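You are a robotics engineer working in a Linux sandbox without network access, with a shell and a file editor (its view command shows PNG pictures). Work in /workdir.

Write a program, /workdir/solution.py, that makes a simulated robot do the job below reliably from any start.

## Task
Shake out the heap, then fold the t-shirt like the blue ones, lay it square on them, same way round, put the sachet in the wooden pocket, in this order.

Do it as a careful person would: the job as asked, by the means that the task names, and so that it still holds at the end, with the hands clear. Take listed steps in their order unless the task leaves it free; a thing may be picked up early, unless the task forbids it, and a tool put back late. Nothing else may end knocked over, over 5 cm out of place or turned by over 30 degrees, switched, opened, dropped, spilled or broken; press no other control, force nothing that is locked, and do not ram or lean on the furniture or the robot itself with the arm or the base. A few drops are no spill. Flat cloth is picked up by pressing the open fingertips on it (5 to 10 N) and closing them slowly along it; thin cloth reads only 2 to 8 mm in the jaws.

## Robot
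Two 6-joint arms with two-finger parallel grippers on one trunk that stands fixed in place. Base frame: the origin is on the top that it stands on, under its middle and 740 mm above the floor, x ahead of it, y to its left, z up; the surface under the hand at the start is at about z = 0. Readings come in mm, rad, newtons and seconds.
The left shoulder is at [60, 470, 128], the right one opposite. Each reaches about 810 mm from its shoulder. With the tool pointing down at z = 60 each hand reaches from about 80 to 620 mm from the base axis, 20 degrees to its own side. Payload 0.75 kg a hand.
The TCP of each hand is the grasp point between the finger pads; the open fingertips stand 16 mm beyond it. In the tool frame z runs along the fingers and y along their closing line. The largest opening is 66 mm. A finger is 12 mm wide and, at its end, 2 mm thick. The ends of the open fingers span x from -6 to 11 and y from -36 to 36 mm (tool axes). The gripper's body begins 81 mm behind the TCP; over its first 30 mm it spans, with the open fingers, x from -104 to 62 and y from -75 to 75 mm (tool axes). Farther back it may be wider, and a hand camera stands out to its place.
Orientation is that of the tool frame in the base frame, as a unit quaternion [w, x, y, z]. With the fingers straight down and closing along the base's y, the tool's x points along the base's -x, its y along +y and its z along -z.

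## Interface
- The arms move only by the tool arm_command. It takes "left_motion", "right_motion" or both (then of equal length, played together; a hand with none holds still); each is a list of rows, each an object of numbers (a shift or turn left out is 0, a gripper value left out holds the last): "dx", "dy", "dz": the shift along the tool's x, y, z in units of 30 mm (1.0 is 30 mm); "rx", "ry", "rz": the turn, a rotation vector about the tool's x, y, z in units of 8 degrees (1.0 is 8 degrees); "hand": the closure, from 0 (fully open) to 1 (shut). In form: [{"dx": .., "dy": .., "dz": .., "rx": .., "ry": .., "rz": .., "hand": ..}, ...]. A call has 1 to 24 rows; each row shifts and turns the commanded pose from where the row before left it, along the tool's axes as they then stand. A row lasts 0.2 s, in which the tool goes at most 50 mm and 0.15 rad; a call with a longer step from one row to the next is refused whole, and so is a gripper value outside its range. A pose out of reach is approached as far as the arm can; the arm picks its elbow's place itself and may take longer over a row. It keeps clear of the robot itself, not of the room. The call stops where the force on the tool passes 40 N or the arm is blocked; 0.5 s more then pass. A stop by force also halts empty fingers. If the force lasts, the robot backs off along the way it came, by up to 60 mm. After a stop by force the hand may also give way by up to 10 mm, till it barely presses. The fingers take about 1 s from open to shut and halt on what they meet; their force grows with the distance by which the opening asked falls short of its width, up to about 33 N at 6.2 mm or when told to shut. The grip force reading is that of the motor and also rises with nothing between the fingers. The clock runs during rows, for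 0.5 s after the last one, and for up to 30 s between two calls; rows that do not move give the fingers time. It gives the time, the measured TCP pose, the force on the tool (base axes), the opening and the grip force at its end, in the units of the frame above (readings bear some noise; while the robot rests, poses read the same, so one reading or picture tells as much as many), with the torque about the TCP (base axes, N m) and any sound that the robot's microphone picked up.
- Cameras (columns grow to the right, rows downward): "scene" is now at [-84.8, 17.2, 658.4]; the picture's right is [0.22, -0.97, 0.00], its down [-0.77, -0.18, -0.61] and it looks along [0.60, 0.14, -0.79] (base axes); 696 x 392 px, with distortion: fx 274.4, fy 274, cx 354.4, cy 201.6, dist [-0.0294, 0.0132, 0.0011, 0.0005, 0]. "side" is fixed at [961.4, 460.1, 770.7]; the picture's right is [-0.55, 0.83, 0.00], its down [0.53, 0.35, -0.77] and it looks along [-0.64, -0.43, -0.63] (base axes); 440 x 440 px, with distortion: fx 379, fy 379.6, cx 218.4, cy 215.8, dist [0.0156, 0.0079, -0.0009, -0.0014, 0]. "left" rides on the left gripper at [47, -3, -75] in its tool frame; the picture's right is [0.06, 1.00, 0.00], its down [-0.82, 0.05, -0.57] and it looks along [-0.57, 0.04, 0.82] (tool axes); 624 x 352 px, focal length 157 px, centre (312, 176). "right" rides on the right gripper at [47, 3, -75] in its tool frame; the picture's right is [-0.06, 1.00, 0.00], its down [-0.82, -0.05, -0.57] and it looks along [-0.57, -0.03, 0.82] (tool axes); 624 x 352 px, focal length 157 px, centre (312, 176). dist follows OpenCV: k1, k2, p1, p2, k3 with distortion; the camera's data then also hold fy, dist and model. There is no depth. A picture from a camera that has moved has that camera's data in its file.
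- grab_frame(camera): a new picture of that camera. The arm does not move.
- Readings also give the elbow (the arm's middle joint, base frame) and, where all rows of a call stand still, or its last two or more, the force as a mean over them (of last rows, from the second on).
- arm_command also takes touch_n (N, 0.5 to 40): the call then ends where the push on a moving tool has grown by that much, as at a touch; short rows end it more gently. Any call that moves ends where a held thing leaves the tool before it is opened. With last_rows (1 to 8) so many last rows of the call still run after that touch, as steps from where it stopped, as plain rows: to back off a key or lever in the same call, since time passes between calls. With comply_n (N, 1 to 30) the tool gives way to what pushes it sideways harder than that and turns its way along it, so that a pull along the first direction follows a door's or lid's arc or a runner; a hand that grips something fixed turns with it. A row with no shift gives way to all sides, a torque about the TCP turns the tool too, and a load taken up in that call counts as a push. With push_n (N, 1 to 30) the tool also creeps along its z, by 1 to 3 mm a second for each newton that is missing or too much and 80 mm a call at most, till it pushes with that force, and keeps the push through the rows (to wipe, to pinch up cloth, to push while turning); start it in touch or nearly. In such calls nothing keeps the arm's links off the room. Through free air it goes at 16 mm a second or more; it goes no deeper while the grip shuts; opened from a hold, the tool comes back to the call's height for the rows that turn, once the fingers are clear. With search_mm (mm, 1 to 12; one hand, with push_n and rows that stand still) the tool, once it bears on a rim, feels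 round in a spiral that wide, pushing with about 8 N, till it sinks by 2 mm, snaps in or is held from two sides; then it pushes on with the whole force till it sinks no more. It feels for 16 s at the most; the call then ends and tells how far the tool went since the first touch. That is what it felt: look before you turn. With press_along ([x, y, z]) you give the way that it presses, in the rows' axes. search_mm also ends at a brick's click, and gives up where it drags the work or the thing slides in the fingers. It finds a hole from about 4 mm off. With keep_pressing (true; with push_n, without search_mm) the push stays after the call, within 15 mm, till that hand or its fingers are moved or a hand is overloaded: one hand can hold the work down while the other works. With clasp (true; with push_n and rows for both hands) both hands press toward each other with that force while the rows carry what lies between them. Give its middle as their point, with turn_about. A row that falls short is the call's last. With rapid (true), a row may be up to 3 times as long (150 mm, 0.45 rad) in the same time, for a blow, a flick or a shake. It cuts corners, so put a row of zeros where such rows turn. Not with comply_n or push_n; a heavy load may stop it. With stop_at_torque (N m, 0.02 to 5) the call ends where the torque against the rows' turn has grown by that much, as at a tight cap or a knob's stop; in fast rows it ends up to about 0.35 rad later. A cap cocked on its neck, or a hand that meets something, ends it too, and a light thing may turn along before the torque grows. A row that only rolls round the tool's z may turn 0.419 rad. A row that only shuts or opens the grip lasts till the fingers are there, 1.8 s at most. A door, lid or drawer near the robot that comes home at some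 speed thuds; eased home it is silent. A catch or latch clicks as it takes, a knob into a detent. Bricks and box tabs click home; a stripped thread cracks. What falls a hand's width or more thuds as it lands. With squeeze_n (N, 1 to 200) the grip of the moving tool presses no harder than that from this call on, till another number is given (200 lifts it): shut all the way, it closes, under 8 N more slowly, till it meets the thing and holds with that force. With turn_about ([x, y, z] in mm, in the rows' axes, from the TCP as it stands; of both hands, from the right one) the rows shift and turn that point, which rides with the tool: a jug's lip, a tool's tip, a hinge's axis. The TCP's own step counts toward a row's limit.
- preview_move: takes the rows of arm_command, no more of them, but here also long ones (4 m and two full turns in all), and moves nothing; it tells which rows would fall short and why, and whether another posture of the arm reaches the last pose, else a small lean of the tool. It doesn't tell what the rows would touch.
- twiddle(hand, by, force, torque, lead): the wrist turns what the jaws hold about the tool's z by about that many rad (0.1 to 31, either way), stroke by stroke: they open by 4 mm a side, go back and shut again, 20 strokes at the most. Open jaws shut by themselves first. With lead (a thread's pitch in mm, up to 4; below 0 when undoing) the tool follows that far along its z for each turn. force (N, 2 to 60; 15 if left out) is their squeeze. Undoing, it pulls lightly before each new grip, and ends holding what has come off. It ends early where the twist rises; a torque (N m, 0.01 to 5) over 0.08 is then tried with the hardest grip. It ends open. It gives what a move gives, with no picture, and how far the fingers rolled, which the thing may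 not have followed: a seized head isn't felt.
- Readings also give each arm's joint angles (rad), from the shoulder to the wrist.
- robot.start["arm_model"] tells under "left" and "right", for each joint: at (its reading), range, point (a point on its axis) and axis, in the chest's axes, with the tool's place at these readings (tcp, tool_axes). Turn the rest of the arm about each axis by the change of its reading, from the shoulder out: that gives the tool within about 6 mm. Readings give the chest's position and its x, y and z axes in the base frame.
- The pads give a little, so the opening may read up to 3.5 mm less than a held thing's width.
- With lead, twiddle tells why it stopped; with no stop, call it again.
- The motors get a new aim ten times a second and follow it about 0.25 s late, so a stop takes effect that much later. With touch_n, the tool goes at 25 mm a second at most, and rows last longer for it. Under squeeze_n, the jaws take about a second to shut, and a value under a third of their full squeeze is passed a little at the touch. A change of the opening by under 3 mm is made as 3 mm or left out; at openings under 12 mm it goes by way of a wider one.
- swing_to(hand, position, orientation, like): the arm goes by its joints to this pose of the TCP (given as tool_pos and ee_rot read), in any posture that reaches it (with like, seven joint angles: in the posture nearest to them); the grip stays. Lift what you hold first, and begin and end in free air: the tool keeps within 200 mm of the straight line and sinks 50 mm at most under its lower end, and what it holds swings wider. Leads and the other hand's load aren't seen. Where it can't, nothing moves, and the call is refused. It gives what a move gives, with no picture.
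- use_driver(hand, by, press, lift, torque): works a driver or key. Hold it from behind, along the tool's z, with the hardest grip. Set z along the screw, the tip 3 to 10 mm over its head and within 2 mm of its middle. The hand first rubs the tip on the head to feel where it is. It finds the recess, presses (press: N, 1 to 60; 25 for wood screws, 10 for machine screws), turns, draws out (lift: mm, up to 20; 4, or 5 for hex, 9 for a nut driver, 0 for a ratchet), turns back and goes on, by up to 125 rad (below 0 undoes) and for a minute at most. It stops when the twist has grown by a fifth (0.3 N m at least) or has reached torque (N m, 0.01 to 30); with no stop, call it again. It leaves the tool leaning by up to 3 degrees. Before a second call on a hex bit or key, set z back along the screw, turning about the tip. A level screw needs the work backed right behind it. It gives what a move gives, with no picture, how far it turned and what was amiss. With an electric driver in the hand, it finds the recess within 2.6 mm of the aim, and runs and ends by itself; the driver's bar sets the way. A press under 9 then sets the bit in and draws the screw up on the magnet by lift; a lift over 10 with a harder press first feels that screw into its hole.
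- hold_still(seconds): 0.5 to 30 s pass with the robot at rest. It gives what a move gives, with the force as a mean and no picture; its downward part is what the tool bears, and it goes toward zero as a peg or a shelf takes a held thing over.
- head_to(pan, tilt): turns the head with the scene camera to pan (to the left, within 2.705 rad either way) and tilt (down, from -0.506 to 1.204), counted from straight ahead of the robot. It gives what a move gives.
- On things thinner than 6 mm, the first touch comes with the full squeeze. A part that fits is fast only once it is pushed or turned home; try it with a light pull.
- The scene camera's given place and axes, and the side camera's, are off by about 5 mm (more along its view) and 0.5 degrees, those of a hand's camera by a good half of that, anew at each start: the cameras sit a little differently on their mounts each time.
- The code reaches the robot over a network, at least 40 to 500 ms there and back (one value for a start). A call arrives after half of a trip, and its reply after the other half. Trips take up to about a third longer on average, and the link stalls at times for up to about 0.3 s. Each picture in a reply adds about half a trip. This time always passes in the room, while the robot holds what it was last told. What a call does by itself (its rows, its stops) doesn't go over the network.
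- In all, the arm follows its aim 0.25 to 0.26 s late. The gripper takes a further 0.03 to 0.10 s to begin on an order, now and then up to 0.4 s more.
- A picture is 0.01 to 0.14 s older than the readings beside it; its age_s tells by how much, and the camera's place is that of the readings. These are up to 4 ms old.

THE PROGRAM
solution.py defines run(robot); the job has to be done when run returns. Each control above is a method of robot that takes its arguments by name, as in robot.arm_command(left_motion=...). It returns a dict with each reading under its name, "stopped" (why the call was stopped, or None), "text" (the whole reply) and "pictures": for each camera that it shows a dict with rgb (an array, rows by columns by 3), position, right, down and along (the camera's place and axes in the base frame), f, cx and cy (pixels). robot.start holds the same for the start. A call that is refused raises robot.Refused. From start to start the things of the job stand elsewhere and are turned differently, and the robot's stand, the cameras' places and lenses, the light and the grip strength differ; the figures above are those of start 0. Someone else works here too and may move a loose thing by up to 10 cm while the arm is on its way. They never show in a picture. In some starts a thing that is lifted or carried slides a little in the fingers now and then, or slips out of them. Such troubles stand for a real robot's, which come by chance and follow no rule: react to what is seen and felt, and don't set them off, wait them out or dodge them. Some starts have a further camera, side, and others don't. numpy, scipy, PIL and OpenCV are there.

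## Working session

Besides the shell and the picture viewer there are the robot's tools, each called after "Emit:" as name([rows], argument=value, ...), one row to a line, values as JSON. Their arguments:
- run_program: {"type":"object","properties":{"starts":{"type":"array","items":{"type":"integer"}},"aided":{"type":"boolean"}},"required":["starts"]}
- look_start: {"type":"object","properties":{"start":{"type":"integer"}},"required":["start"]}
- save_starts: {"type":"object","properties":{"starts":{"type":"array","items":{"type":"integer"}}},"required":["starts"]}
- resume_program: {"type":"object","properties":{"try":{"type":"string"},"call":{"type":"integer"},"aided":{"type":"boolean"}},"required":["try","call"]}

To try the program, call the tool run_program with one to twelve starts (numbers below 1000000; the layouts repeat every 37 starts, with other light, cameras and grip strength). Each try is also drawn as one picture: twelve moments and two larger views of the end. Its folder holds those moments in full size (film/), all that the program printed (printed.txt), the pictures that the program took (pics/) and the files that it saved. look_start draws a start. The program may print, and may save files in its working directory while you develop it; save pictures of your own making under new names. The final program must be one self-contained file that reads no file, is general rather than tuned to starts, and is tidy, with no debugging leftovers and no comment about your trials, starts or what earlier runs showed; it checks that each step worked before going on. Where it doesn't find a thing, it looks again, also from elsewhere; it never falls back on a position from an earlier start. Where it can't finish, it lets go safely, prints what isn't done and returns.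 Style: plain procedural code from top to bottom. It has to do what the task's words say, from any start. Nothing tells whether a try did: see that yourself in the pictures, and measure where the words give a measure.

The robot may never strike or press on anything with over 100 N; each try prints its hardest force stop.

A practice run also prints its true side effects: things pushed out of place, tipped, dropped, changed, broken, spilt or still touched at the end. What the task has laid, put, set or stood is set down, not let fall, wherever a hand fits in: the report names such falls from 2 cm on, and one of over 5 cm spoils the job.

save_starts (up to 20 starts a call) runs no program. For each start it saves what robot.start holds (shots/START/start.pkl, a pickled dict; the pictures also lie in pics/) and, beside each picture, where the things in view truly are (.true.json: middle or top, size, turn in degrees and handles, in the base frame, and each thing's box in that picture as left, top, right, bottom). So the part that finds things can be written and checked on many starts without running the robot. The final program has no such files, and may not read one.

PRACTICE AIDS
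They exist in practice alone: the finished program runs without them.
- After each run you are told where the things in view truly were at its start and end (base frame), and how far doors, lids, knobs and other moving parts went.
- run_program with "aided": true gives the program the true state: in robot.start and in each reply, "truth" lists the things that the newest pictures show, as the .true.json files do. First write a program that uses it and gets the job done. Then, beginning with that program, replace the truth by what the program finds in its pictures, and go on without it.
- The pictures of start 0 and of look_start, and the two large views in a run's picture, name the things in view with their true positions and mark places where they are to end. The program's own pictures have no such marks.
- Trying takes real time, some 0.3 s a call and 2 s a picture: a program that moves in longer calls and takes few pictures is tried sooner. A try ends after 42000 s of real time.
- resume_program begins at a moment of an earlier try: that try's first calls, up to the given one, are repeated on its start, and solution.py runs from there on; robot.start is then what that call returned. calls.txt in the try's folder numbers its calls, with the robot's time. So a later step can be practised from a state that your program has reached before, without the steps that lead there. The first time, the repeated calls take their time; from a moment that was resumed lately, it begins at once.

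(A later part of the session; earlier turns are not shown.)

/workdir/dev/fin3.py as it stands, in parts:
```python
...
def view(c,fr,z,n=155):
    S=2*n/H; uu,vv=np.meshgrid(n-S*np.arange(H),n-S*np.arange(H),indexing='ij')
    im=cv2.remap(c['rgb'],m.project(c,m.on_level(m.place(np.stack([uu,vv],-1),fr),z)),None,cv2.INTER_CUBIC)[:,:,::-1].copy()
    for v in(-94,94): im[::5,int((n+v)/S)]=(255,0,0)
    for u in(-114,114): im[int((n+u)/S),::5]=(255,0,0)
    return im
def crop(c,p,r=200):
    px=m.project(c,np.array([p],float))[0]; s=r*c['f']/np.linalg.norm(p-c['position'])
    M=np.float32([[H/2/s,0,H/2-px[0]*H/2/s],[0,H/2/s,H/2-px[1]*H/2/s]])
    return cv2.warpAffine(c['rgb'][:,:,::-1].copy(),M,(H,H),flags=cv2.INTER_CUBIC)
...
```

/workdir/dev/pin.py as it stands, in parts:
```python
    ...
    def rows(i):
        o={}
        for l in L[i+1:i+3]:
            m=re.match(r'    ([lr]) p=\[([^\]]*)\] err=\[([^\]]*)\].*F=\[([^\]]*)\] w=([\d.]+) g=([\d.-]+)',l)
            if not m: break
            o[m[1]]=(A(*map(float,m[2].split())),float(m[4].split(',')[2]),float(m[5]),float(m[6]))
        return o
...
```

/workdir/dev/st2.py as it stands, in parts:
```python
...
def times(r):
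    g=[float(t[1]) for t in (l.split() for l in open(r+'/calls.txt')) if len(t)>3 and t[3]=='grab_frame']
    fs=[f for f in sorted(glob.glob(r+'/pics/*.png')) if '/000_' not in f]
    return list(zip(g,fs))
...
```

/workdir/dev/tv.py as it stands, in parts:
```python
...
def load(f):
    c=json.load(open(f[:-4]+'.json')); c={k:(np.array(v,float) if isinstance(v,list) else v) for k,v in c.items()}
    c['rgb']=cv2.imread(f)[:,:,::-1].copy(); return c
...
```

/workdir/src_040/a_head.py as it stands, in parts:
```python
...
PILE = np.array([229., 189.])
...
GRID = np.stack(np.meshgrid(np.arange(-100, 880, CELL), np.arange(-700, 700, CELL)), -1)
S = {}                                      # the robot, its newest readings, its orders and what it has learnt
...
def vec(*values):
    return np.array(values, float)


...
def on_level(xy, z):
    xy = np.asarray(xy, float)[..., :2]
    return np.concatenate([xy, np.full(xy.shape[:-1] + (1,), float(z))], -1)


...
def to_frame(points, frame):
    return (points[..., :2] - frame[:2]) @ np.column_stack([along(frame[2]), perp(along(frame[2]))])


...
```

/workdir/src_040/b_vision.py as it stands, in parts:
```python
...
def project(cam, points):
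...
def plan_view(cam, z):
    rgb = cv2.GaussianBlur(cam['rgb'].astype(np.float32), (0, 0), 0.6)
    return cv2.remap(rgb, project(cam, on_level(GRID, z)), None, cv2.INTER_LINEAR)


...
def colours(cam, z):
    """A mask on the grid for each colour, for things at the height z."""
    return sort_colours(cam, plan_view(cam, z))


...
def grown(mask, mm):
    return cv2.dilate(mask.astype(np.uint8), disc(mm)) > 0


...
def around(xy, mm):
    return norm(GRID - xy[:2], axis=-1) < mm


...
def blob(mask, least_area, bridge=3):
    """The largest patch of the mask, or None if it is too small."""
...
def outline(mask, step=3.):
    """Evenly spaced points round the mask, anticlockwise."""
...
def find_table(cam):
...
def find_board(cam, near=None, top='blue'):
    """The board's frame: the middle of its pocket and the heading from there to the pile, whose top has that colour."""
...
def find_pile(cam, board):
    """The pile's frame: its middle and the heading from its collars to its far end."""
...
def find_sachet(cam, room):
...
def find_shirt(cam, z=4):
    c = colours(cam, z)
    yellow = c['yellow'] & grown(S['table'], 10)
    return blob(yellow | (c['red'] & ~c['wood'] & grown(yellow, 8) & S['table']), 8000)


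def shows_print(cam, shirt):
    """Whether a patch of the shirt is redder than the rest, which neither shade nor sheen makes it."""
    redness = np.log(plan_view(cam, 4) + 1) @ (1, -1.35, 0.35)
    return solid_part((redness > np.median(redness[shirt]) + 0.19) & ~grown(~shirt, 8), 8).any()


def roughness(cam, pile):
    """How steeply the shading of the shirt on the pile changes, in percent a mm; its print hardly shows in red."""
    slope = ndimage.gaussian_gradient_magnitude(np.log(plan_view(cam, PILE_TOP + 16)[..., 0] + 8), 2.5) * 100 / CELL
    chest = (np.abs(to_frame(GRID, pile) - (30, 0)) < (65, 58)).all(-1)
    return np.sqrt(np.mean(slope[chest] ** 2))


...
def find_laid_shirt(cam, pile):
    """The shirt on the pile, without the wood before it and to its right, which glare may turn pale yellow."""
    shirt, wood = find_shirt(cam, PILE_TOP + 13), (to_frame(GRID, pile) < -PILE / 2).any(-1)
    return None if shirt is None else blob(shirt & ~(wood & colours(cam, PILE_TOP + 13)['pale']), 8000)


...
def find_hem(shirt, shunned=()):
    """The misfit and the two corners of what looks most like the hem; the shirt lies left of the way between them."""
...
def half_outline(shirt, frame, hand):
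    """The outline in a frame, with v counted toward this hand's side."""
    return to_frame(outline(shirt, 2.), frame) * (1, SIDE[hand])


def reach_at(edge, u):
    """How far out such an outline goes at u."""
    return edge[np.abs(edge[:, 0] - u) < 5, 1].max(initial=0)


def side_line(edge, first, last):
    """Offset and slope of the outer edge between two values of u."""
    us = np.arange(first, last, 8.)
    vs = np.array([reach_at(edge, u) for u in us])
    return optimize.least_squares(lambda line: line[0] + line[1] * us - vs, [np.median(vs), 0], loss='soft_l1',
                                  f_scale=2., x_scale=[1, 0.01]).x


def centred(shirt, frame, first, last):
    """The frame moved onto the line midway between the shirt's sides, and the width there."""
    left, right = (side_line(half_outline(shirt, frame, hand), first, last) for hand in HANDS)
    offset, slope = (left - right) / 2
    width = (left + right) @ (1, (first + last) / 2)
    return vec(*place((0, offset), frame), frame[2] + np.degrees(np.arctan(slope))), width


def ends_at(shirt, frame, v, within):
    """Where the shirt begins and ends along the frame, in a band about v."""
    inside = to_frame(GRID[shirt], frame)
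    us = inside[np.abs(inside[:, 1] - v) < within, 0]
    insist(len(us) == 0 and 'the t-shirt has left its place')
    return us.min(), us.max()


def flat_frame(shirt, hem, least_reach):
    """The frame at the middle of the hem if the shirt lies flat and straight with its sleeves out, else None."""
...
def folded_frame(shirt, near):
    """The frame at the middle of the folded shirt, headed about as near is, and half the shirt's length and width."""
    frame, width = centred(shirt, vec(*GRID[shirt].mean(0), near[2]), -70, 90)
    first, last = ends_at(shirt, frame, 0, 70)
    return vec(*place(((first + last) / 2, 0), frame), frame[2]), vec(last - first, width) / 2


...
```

View /workdir/runs/040_start182/film.png

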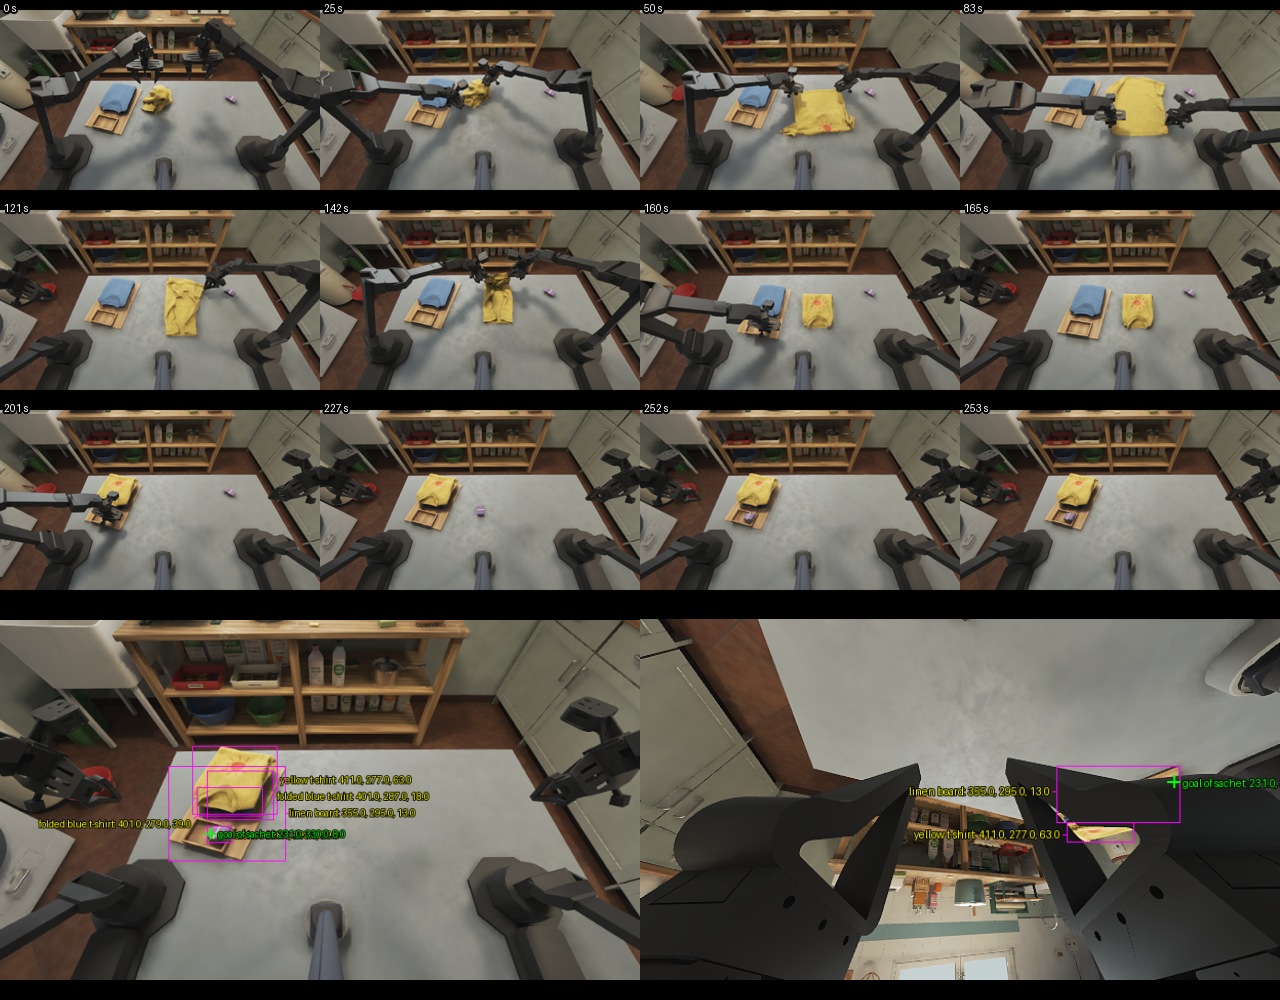

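```bash
cd /workdir/runs; cat > ../dev/s182.py <<'E'
import sys; sys.path.insert(0,'/workdir/dev'); sys.path.insert(0,'/workdir')
from tv import load
import numpy as np, cv2, solution as m
from st2 import times
from fin3 import crop
ims=[]
for r in sys.argv[1:]:
    T=times(r); sc=[f for t,f in T if 'scene' in f]; m.S['table']=m.find_table(load(sc[0]))
    lf=[f for t,f in T if 'left' in f][-2:]
    b=m.find_board(load(sc[-2]),None,'yellow'); b=m.find_board(load(sc[-2]),b) if b is not None else None
    s=m.find_sachet(load(sc[-1]),m.grown(m.S['table'],10)); s0=m.find_sachet(load(sc[-3]),m.grown(m.S['table'],10))
    print(r,'board',np.round(b,1),'sachet',np.round(s,1),'uv',np.round(m.to_frame(s,b)-(8,4)),'before',np.round(s0))
    for f in lf: ims.append(cv2.resize(load(f)['rgb'][:,:,::-1],(550,310)))
    ims.append(crop(load(sc[-1]),np.array([*b[:2],10]),110)); ims.append(crop(load(sc[-3]),np.array([*s0[:2],10]),60))
cv2.imwrite('/workdir/view/m.png',np.vstack([np.hstack(ims[i:i+4]) for i in range(0,len(ims),4)]))
E
python3 ../dev/s182.py 040_start182 040_start181 040_start188; cat ../dev/tv.py | head -20; cat 040_start182/pics/160_left.json
```

```text
040_start182 board [220.8 326.1 -14.9] sachet [231.3 310.4  70.4] uv [  6. -16.] before [268.  15.   3.]
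040_start181 board [218.8 334.9 -10.8] sachet [228.2 325.9  74.6] uv [  3. -11.] before [269.  14.  -1.]
040_start188 board [280.5 279.2  11. ] sachet [296.9 278.2 103.6] uv [ 8. -8.] before [271.  18. 179.]
"""tv.py [-s size] [-c cams] [-k last] runs... : one row per run; scene pictures as top views"""
import sys, glob, json, os, argparse, numpy as np, cv2
sys.path.insert(0,'/workdir/dev')
from lib import *
def load(f):
    c=json.load(open(f[:-4]+'.json')); c={k:(np.array(v,float) if isinstance(v,list) else v) for k,v in c.items()}
    c['rgb']=cv2.imread(f)[:,:,::-1].copy(); return c
if __name__=='__main__':
    ap=argparse.ArgumentParser(); ap.add_argument('-s',type=int,default=330); ap.add_argument('-c',default='scene,side'); ap.add_argument('-k',default=':'); ap.add_argument('-o',default='view/m.png'); ap.add_argument('-w',type=int,default=99)
    ap.add_argument('-b',default='20,680,-420,420'); ap.add_argument('--raw',action='store_true'); ap.add_argument('runs',nargs='+'); a=ap.parse_args()
    b=list(map(float,a.b.split(','))); rows=[]
    for r in a.runs:
        fs=[f for f in sorted(glob.glob(f'{r}/pics/*.png')) if '/000_' not in f and f[:-4].split('_')[-1] in a.c.split(',')]
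        fs=eval(f'fs[{a.k}]') if ':' in a.k else [fs[int(i)] for i in a.k.split(',') if -len(fs)<=int(i)<len(fs)]
        row=[]
        for f in fs:
            c=load(f); im=top(c,5,(b[0],b[1]),(b[2],b[3]),(b[1]-b[0])/a.s) if 'scene' in f and not a.raw and c['along'][2]<-0.7 else c['rgb']
            im=cv2.resize(im,(int(im.shape[1]*a.s/im.shape[0]),a.s),interpolation=cv2.INTER_AREA)[:,:,::-1].copy()
            cv2.putText(im,r.rstrip('/').split('start')[-1]+':'+os.path.basename(f)[:3],(4,16),0,0.55,(0,0,255),2); row.append(im)
        for i in range(0,len(row),a.w): rows.append(np.hstack(row[i:i+a.w]))
{"position": [240.3, 412.8, 148.6], "right": [0.9804, -0.1965, -0.0104], "down": [-0.1546, -0.8015, 0.5777], "along": [-0.1219, -0.5648, -0.8162], "f": 156.7, "cx": 312.0, "cy": 176.0, "age_s": 0.028}
```

View /workdir/view/m.png

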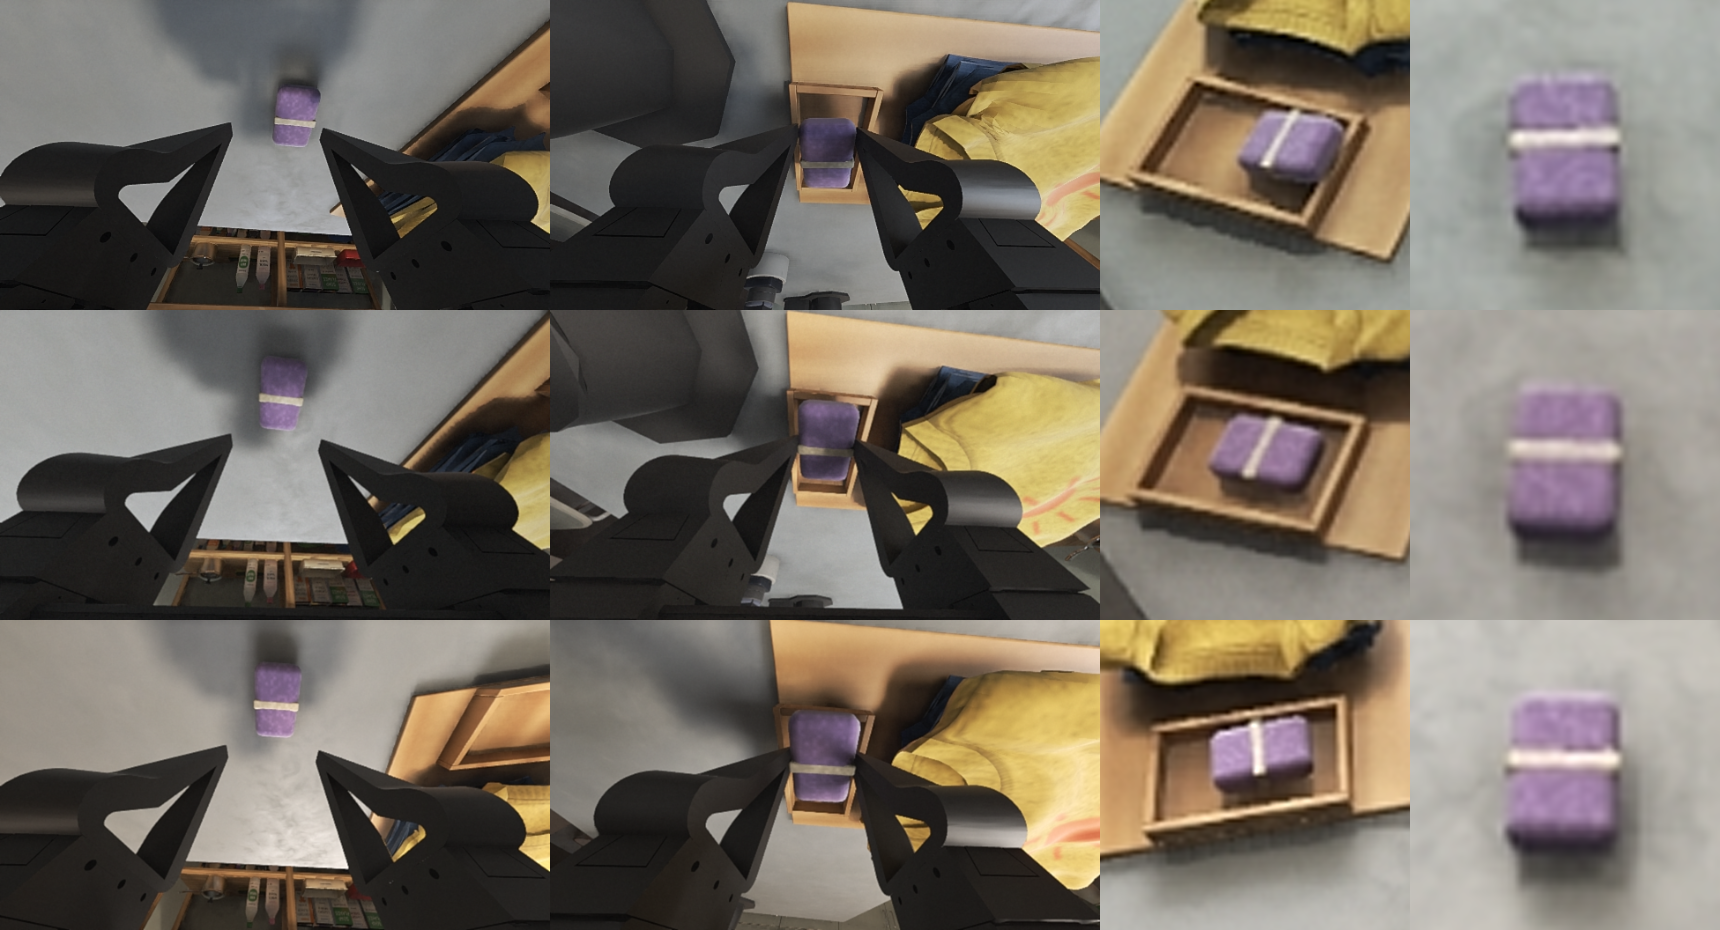

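```bash
cd /workdir/runs; cat > ../dev/all.py <<'E'
"""all.py run [t0 t1]: every scene picture that differs from the one before, from above"""
import sys,re,os; sys.path.insert(0,'/workdir/dev'); sys.path.insert(0,'/workdir')
from tv import load
import numpy as np, cv2, solution as m
from st2 import times
s=float(os.environ.get('S',3.4)); ims=[]; r=sys.argv[1]; t0,t1=map(float,sys.argv[2:4]) if len(sys.argv)>2 else (0,1e9); last=-9
for t,f in times(r):
    if 'scene' not in f or not t0<=t<=t1: continue
    if t-last<2.5: last=t; continue
    last=t; cam=load(f); xx,yy=np.meshgrid(np.arange(680,50,-s),np.arange(480,-340,-s),indexing='ij')
    im=cv2.remap(cv2.GaussianBlur(cam['rgb'],(0,0),0.5),m.project(cam,m.on_level(np.stack([xx,yy],-1),4)),None,cv2.INTER_LINEAR)[:,:,::-1].copy()
    cv2.putText(im,'%s %.0f'%(r.split('start')[-1],t),(4,16),0,0.55,(0,0,255),2); ims.append(im)
n=1940//ims[0].shape[1]
while len(ims)%n: ims.append(ims[0]*0)
cv2.imwrite(os.environ.get('O','/workdir/view/m.png'),np.vstack([np.hstack(ims[i:i+n]) for i in range(0,len(ims),n)]))
E
O=../view/m1.png python3 ../dev/all.py 040_start180; O=../view/m2.png python3 ../dev/all.py 040_start186;  O=../view/m3.png python3 ../dev/all.py 040_start190; python3 -c "
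import cv2
for k in '123': print(cv2.imread('/workdir/view/m%s.png'%k).shape)"
```

```text
(1674, 1936, 3)
(1674, 1936, 3)
(930, 1936, 3)
```

View /workdir/view/m1.png

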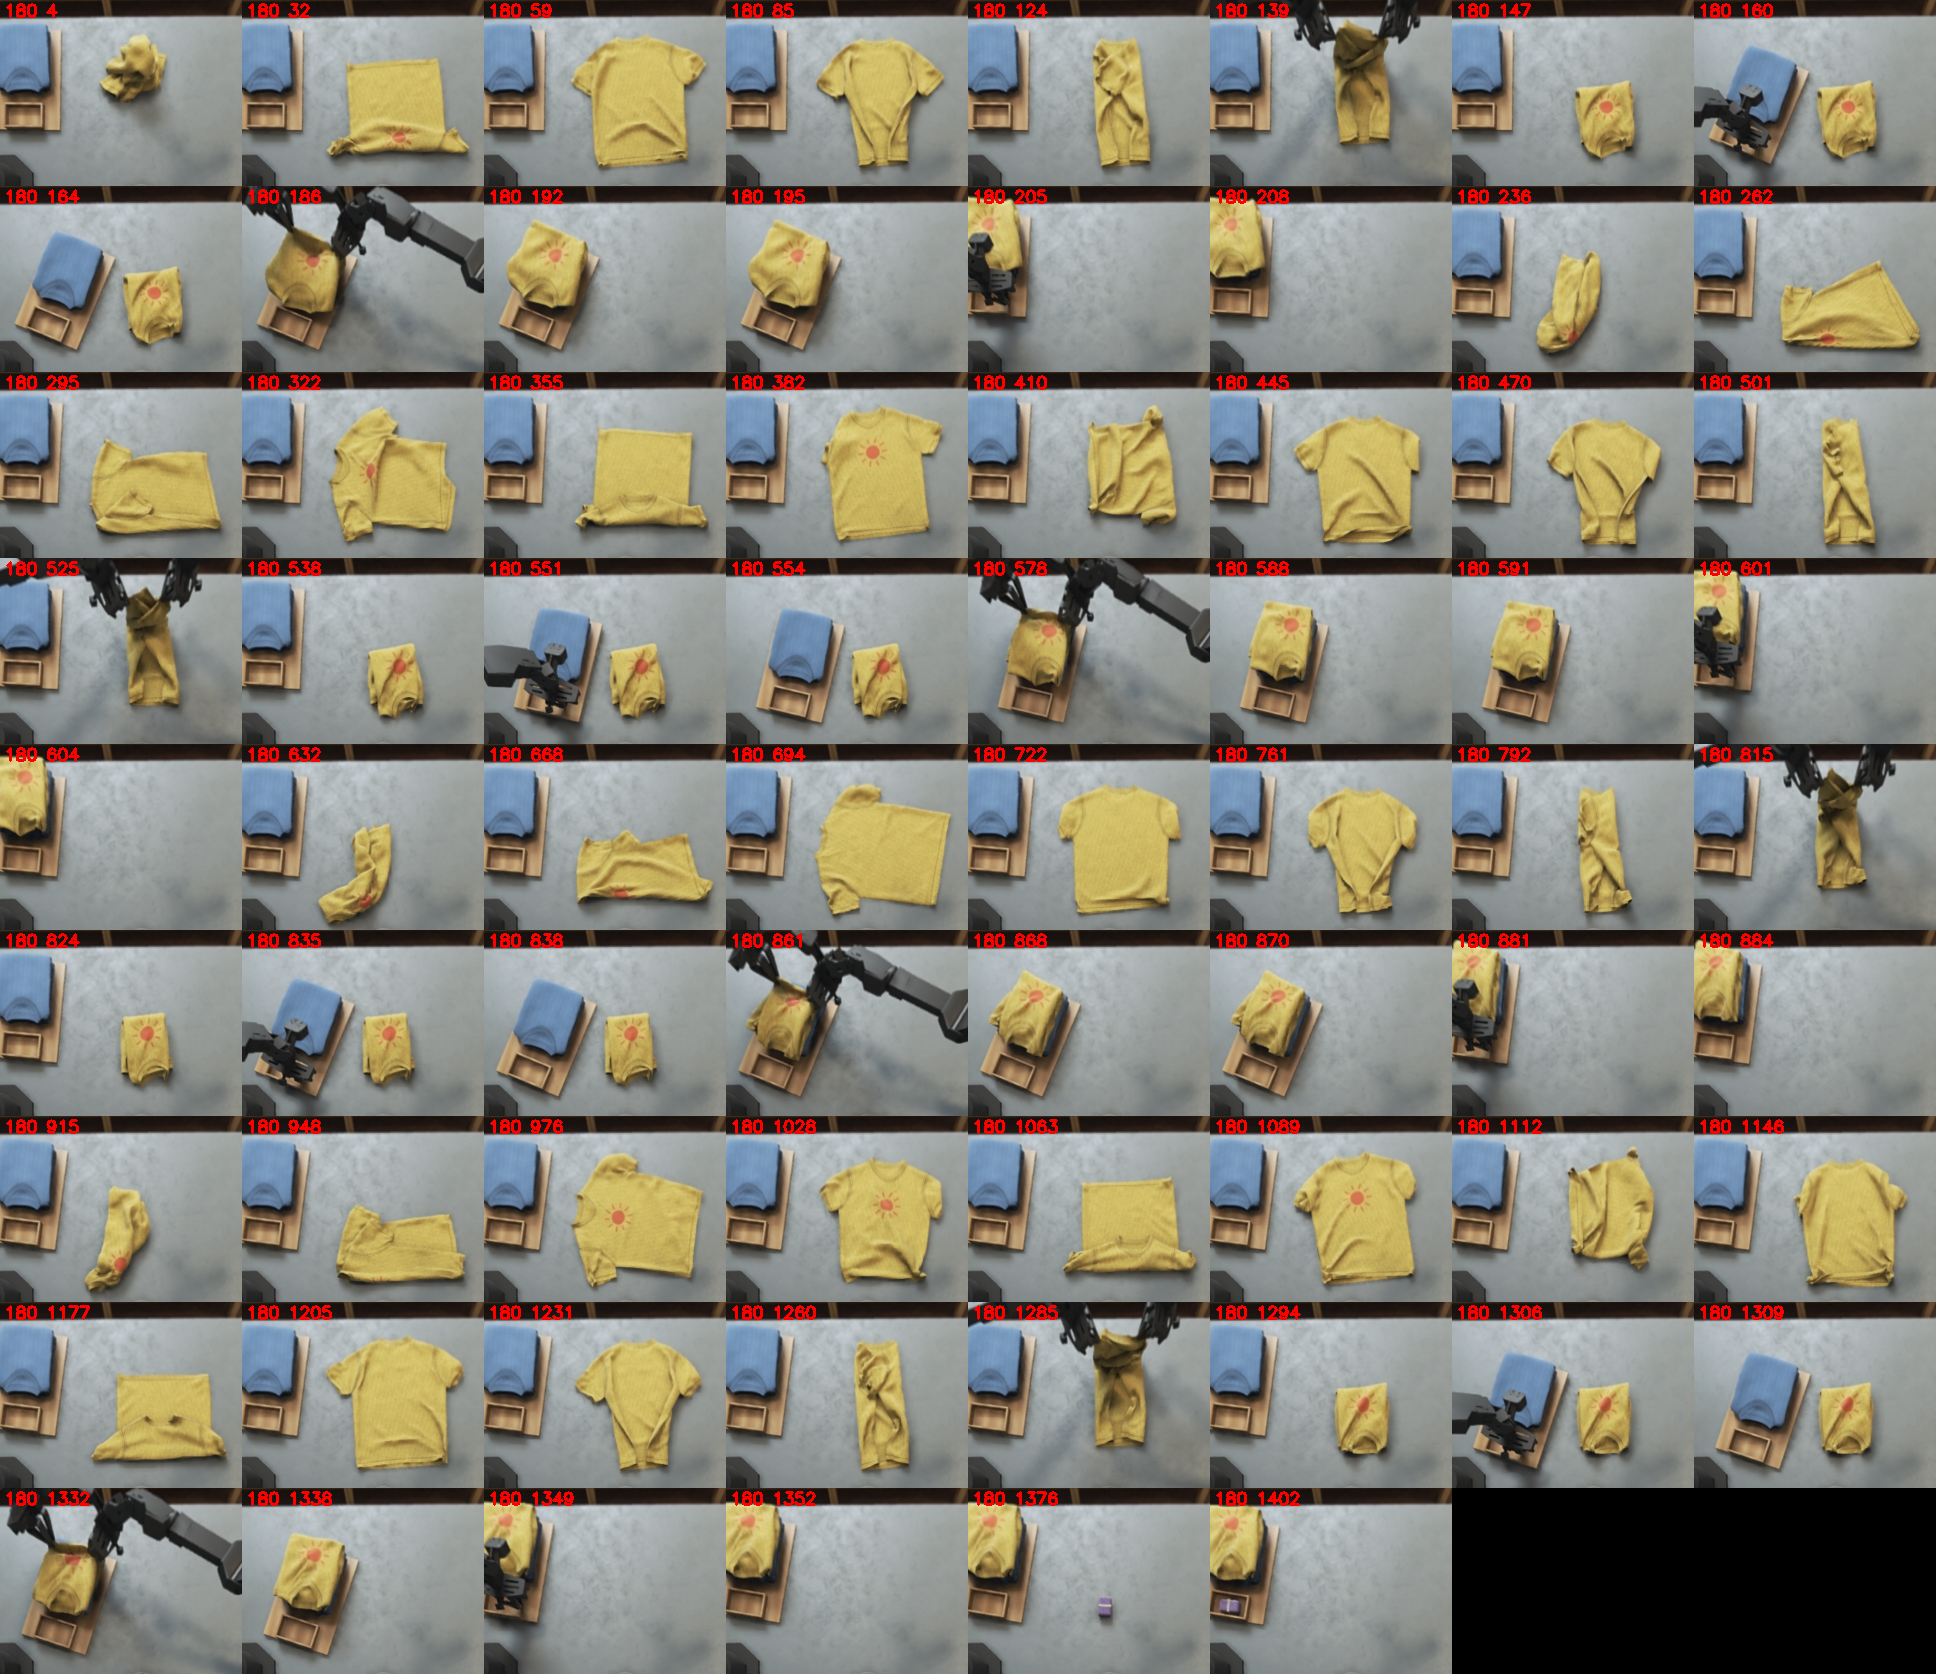

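View /workdir/view/m2.png

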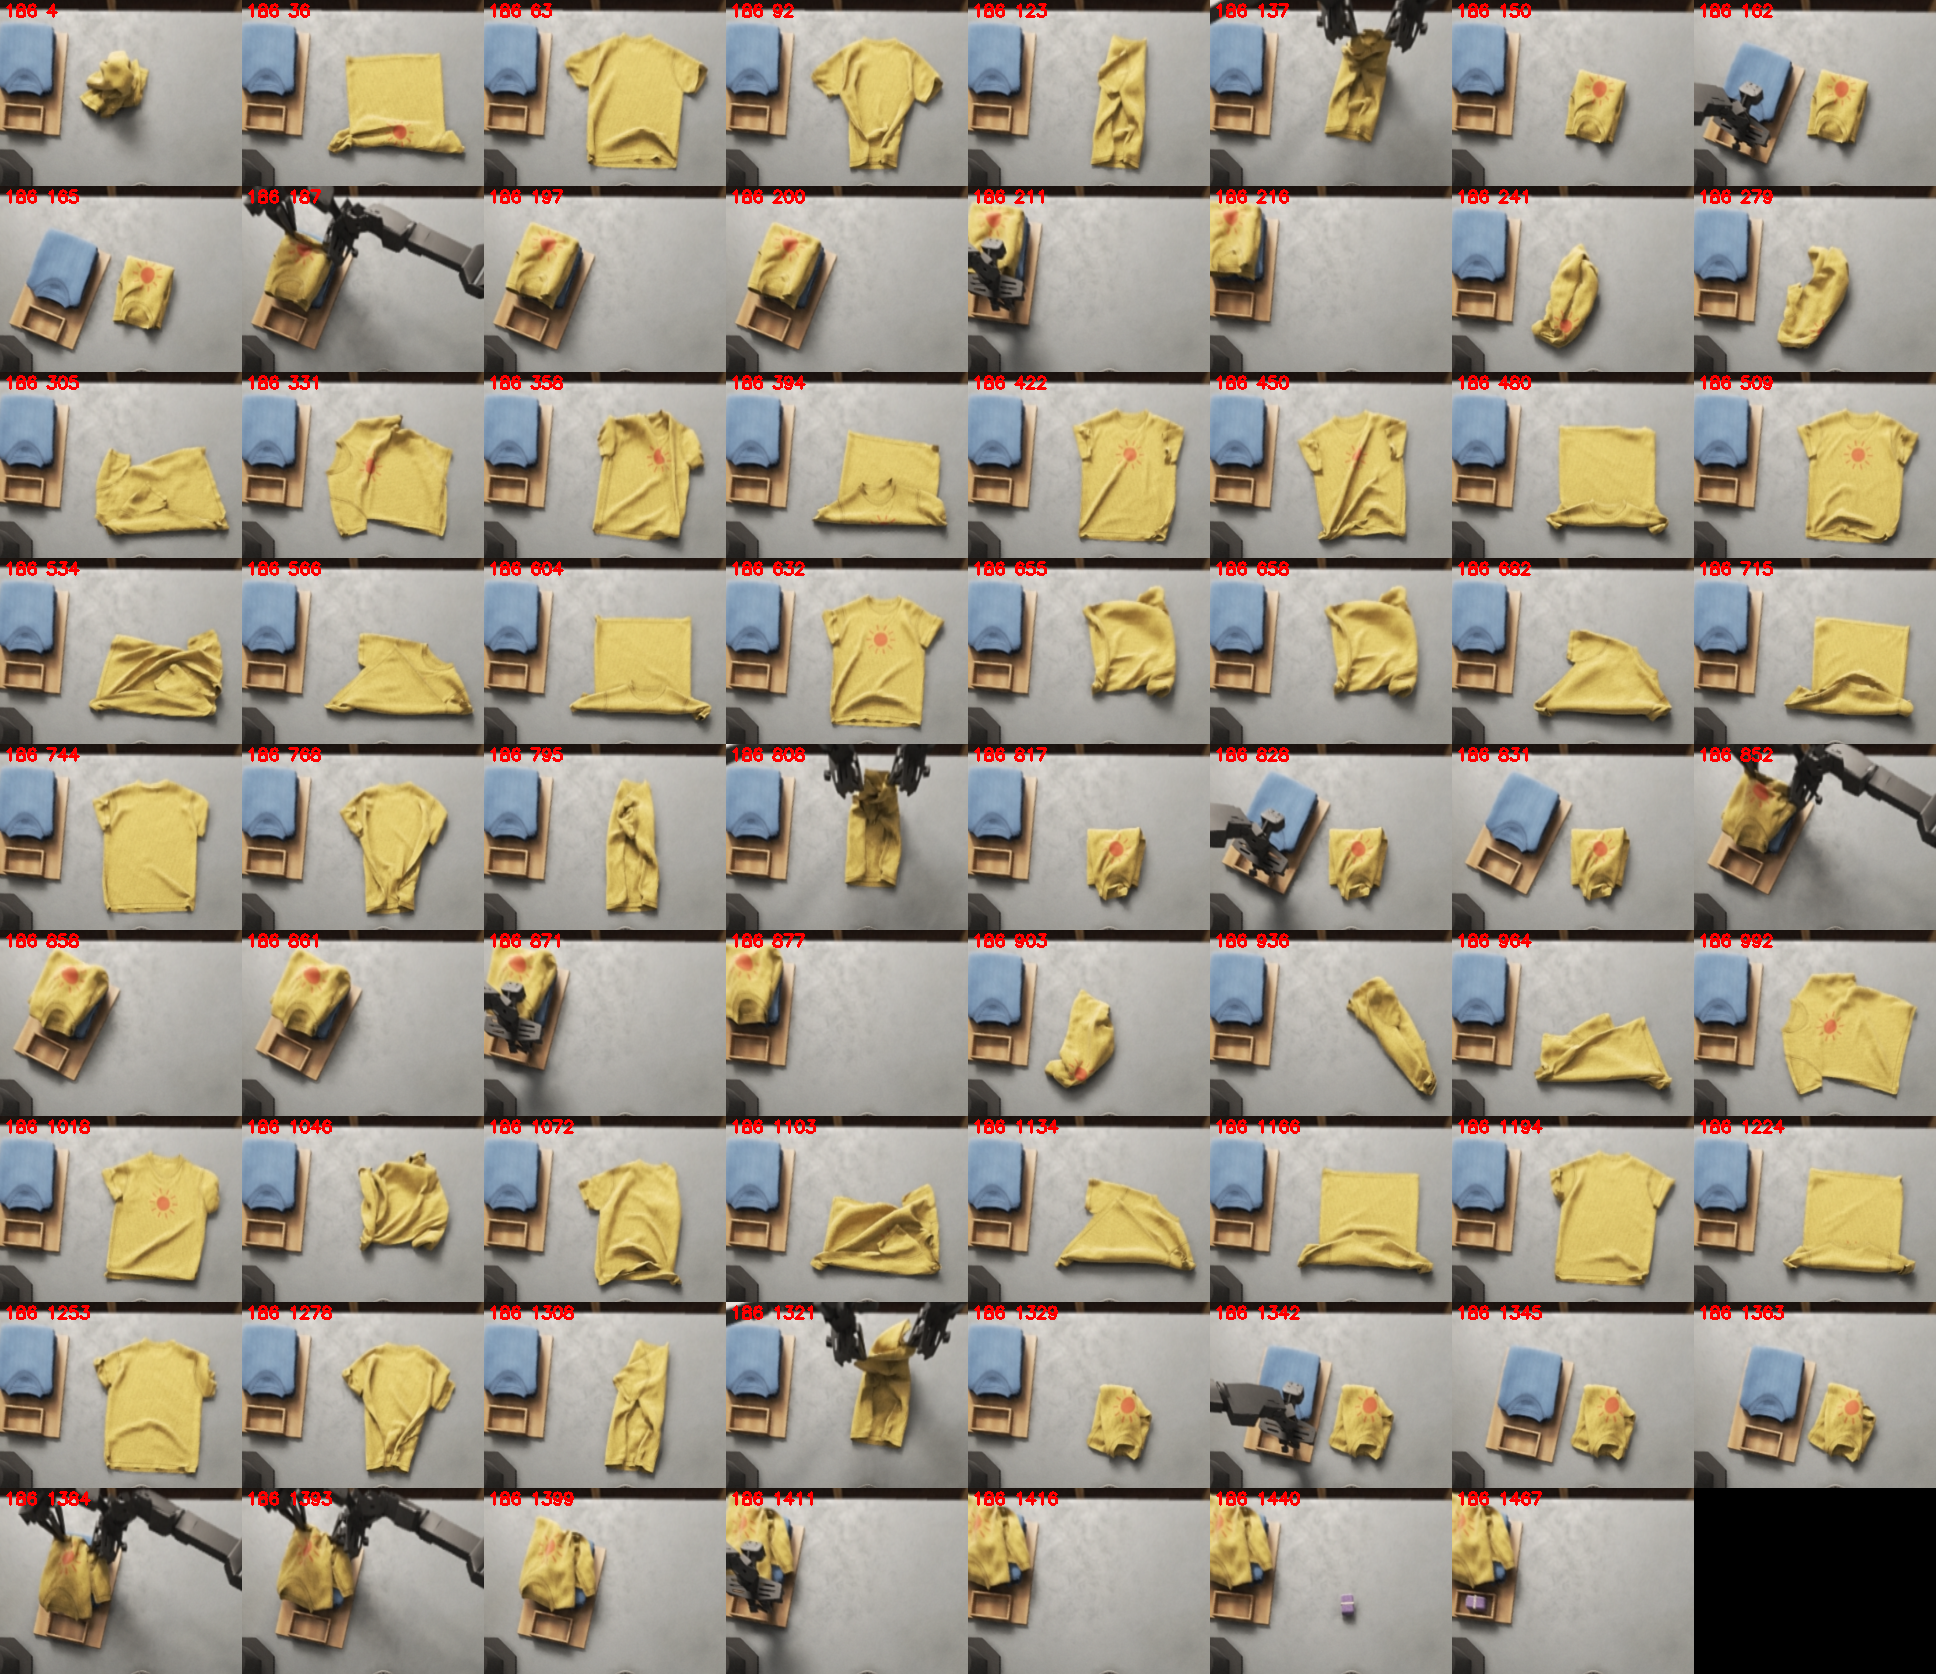

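```bash
cd /workdir/runs; cat > ../dev/att.py <<'E'
"""att.py runs: replay the program on a final-build run's recorded pictures is not possible, so find the attempts by the calls"""
import sys,re,os; sys.path.insert(0,'/workdir/dev'); sys.path.insert(0,'/workdir')
from tv import load
import numpy as np, cv2, solution as m
from st2 import times
from fin3 import view
from multiprocessing import Pool
def f(r):
    T=[(t,f) for t,f in times(r) if 'scene' in f]; m.S['table']=m.find_table(load(T[0][1])); out=[]; pile=None; state=0; info={}
    for i,(t,fn) in enumerate(T):
        cam=load(fn); sh=m.find_shirt(cam)
        if sh is None: continue
        area=sh.sum()*4
        if area>125000:
            mis,hem=m.find_hem(sh); fr=m.flat_frame(sh,hem,0) if mis<5.5 else None
            if fr is not None and not m.shows_print(cam,sh): info={'flat':(t,cam,fr)}; state=1; continue
        if state==1 and 95000<area<125000 and 'waist' not in info: info['waist']=(t,cam,info['flat'][2]); continue
        if state==1 and 55000<area<80000:
            fr=m.centred(sh,m.vec(*m.GRID[sh].mean(0),info['flat'][2][2]),-185,170)[0]
            if np.ptp(m.ends_at(sh,fr,0,80))>380:
                info['strip']=(t,cam,fr); info['w']=[round(sum(m.reach_at(m.half_outline(sh,fr,h),u-210) for h in m.HANDS)) for u in range(20,400,40)]; state=2; k=i; continue
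        if state==2 and i==k+2:
            fr,half=m.folded_frame(sh,info['strip'][2]); info['packet']=(t,cam,fr); box=np.ptp(m.to_frame(m.outline(sh),fr),axis=0)
            info['neat']=(round(area/box.prod(),2),round(2*half[1]),round(2*half[0])); state=3; continue
        if state==3:
            b=m.find_board(cam)
            p=None if b is None else m.find_pile(cam,b)
            if p is not None and m.blob(m.colours(cam,42)['blue'],30000) is not None: pile=p; k=i; continue
            if pile is not None and t-T[i-1][0]>3 and i>k+1:
                s=m.find_laid_shirt(cam,pile); dark=(m.plan_view(cam,60).max(-1)<60)&m.around(pile,230)&(m.to_frame(m.GRID,pile)[...,0]>90)&m.S['table']
                if dark.sum()>900: continue
                sides = [m.side_line(m.half_outline(s, pile, hand), -60, 85) @ (1, u) for hand in m.HANDS for u in (-60, 85)]
                off = np.r_[np.abs(m.ends_at(s, pile, 0, 70)) - m.PILE[0] / 2, np.array(sides) - m.PILE[1] / 2]-(9,0,0,0,8,5)
                info['pile']=(t,cam,pile); print(r[-3:],round(t),'strip',info['w'],'neat',info['neat'],'off',np.round(off),'larger',np.round(off[[0,2,3]]+off[[1,4,5]]),'rough %.2f'%m.roughness(cam,pile),flush=True)
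                row=[view(info['strip'][1],info['strip'][2],6,230)[:,70:-70],view(*info['packet'][1:],20),view(cam,pile,62)]
                row=np.hstack(row); cv2.putText(row,'%s %d'%(r[-3:],t),(4,20),0,0.7,(0,0,255),2); out.append(row); state=0; pile=None
    return out
if __name__=='__main__':
    with Pool(8) as P: rows=sum(P.map(f,sys.argv[1:]),[])
    n=int(os.environ.get('N',2))
    while len(rows)%n: rows.append(rows[0]*0)
    cv2.imwrite(os.environ.get('O','/workdir/view/m.png'),np.vstack([np.hstack(rows[i:i+n]) for i in range(0,len(rows),n)]))
E
O=../view/m1.png python3 ../dev/att.py 040_start180 040_start186 040_start190 | sort; O=../view/m2.png python3 ../dev/att.py 040_start179 040_start18[1-5] 040_start18[7-9] | sort
```

```text
180 1338 strip [161, 167, 171, 169, 164, 163, 159, 159, 155, 151] neat (np.float64(0.9), 177, 238) off [ -4.  -2. -11.  -6. -10. -12.] larger [ -7. -21. -18.] rough 0.63
180 588 strip [166, 172, 163, 156, 154, 148, 143, 136, 130, 127] neat (np.float64(0.85), 174, 242) off [  1.   0.  -3. -17. -10. -21.] larger [  1. -13. -39.] rough 0.39
186 1399 strip [170, 176, 179, 176, 171, 168, 163, 179, 156, 130] neat (np.float64(0.85), 188, 240) off [ 17.  14.  17.   7.  25. -18.] larger [ 32.  42. -12.] rough 1.60
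186 197 strip [163, 165, 171, 166, 162, 157, 152, 159, 148, 129] neat (np.float64(0.91), 176, 231) off [ -9.  -2.  -7.  -9. -17. -18.] larger [-11. -25. -27.] rough 1.10
190 214 strip [171, 174, 175, 171, 170, 169, 166, 161, 153, 144] neat (np.float64(0.92), 198, 233) off [ -0.   3.  10.   5.  19. -15.] larger [  2.  29. -10.] rough 0.10
190 515 strip [168, 174, 180, 182, 180, 174, 172, 166, 162, 156] neat (np.float64(0.91), 189, 248) off [  6.  -1.  13.   2.  10. -13.] larger [  4.  23. -11.] rough 0.10
179 167 strip [164, 168, 166, 168, 166, 162, 160, 158, 158, 154] neat (np.float64(0.92), 189, 238) off [ 5. -0. 15. -8. 11. -1.] larger [ 5. 26. -8.] rough 0.18
181 169 strip [172, 176, 178, 175, 172, 170, 164, 158, 157, 149] neat (np.float64(0.9), 191, 240) off [ 6. -5.  3. -2.  0. -0.] larger [ 1.  4. -2.] rough 0.17
185 170 strip [168, 174, 178, 175, 174, 170, 167, 162, 160, 156] neat (np.float64(0.92), 185, 242) off [ 3.  3. 10. -2. -3.  2.] larger [ 6.  7. -0.] rough 0.19
188 182 strip [158, 164, 170, 168, 163, 162, 158, 152, 151, 144] neat (np.float64(0.87), 181, 253) off [10.  9. 13. -4. -3. -2.] larger [19. 10. -6.] rough 0.40
```

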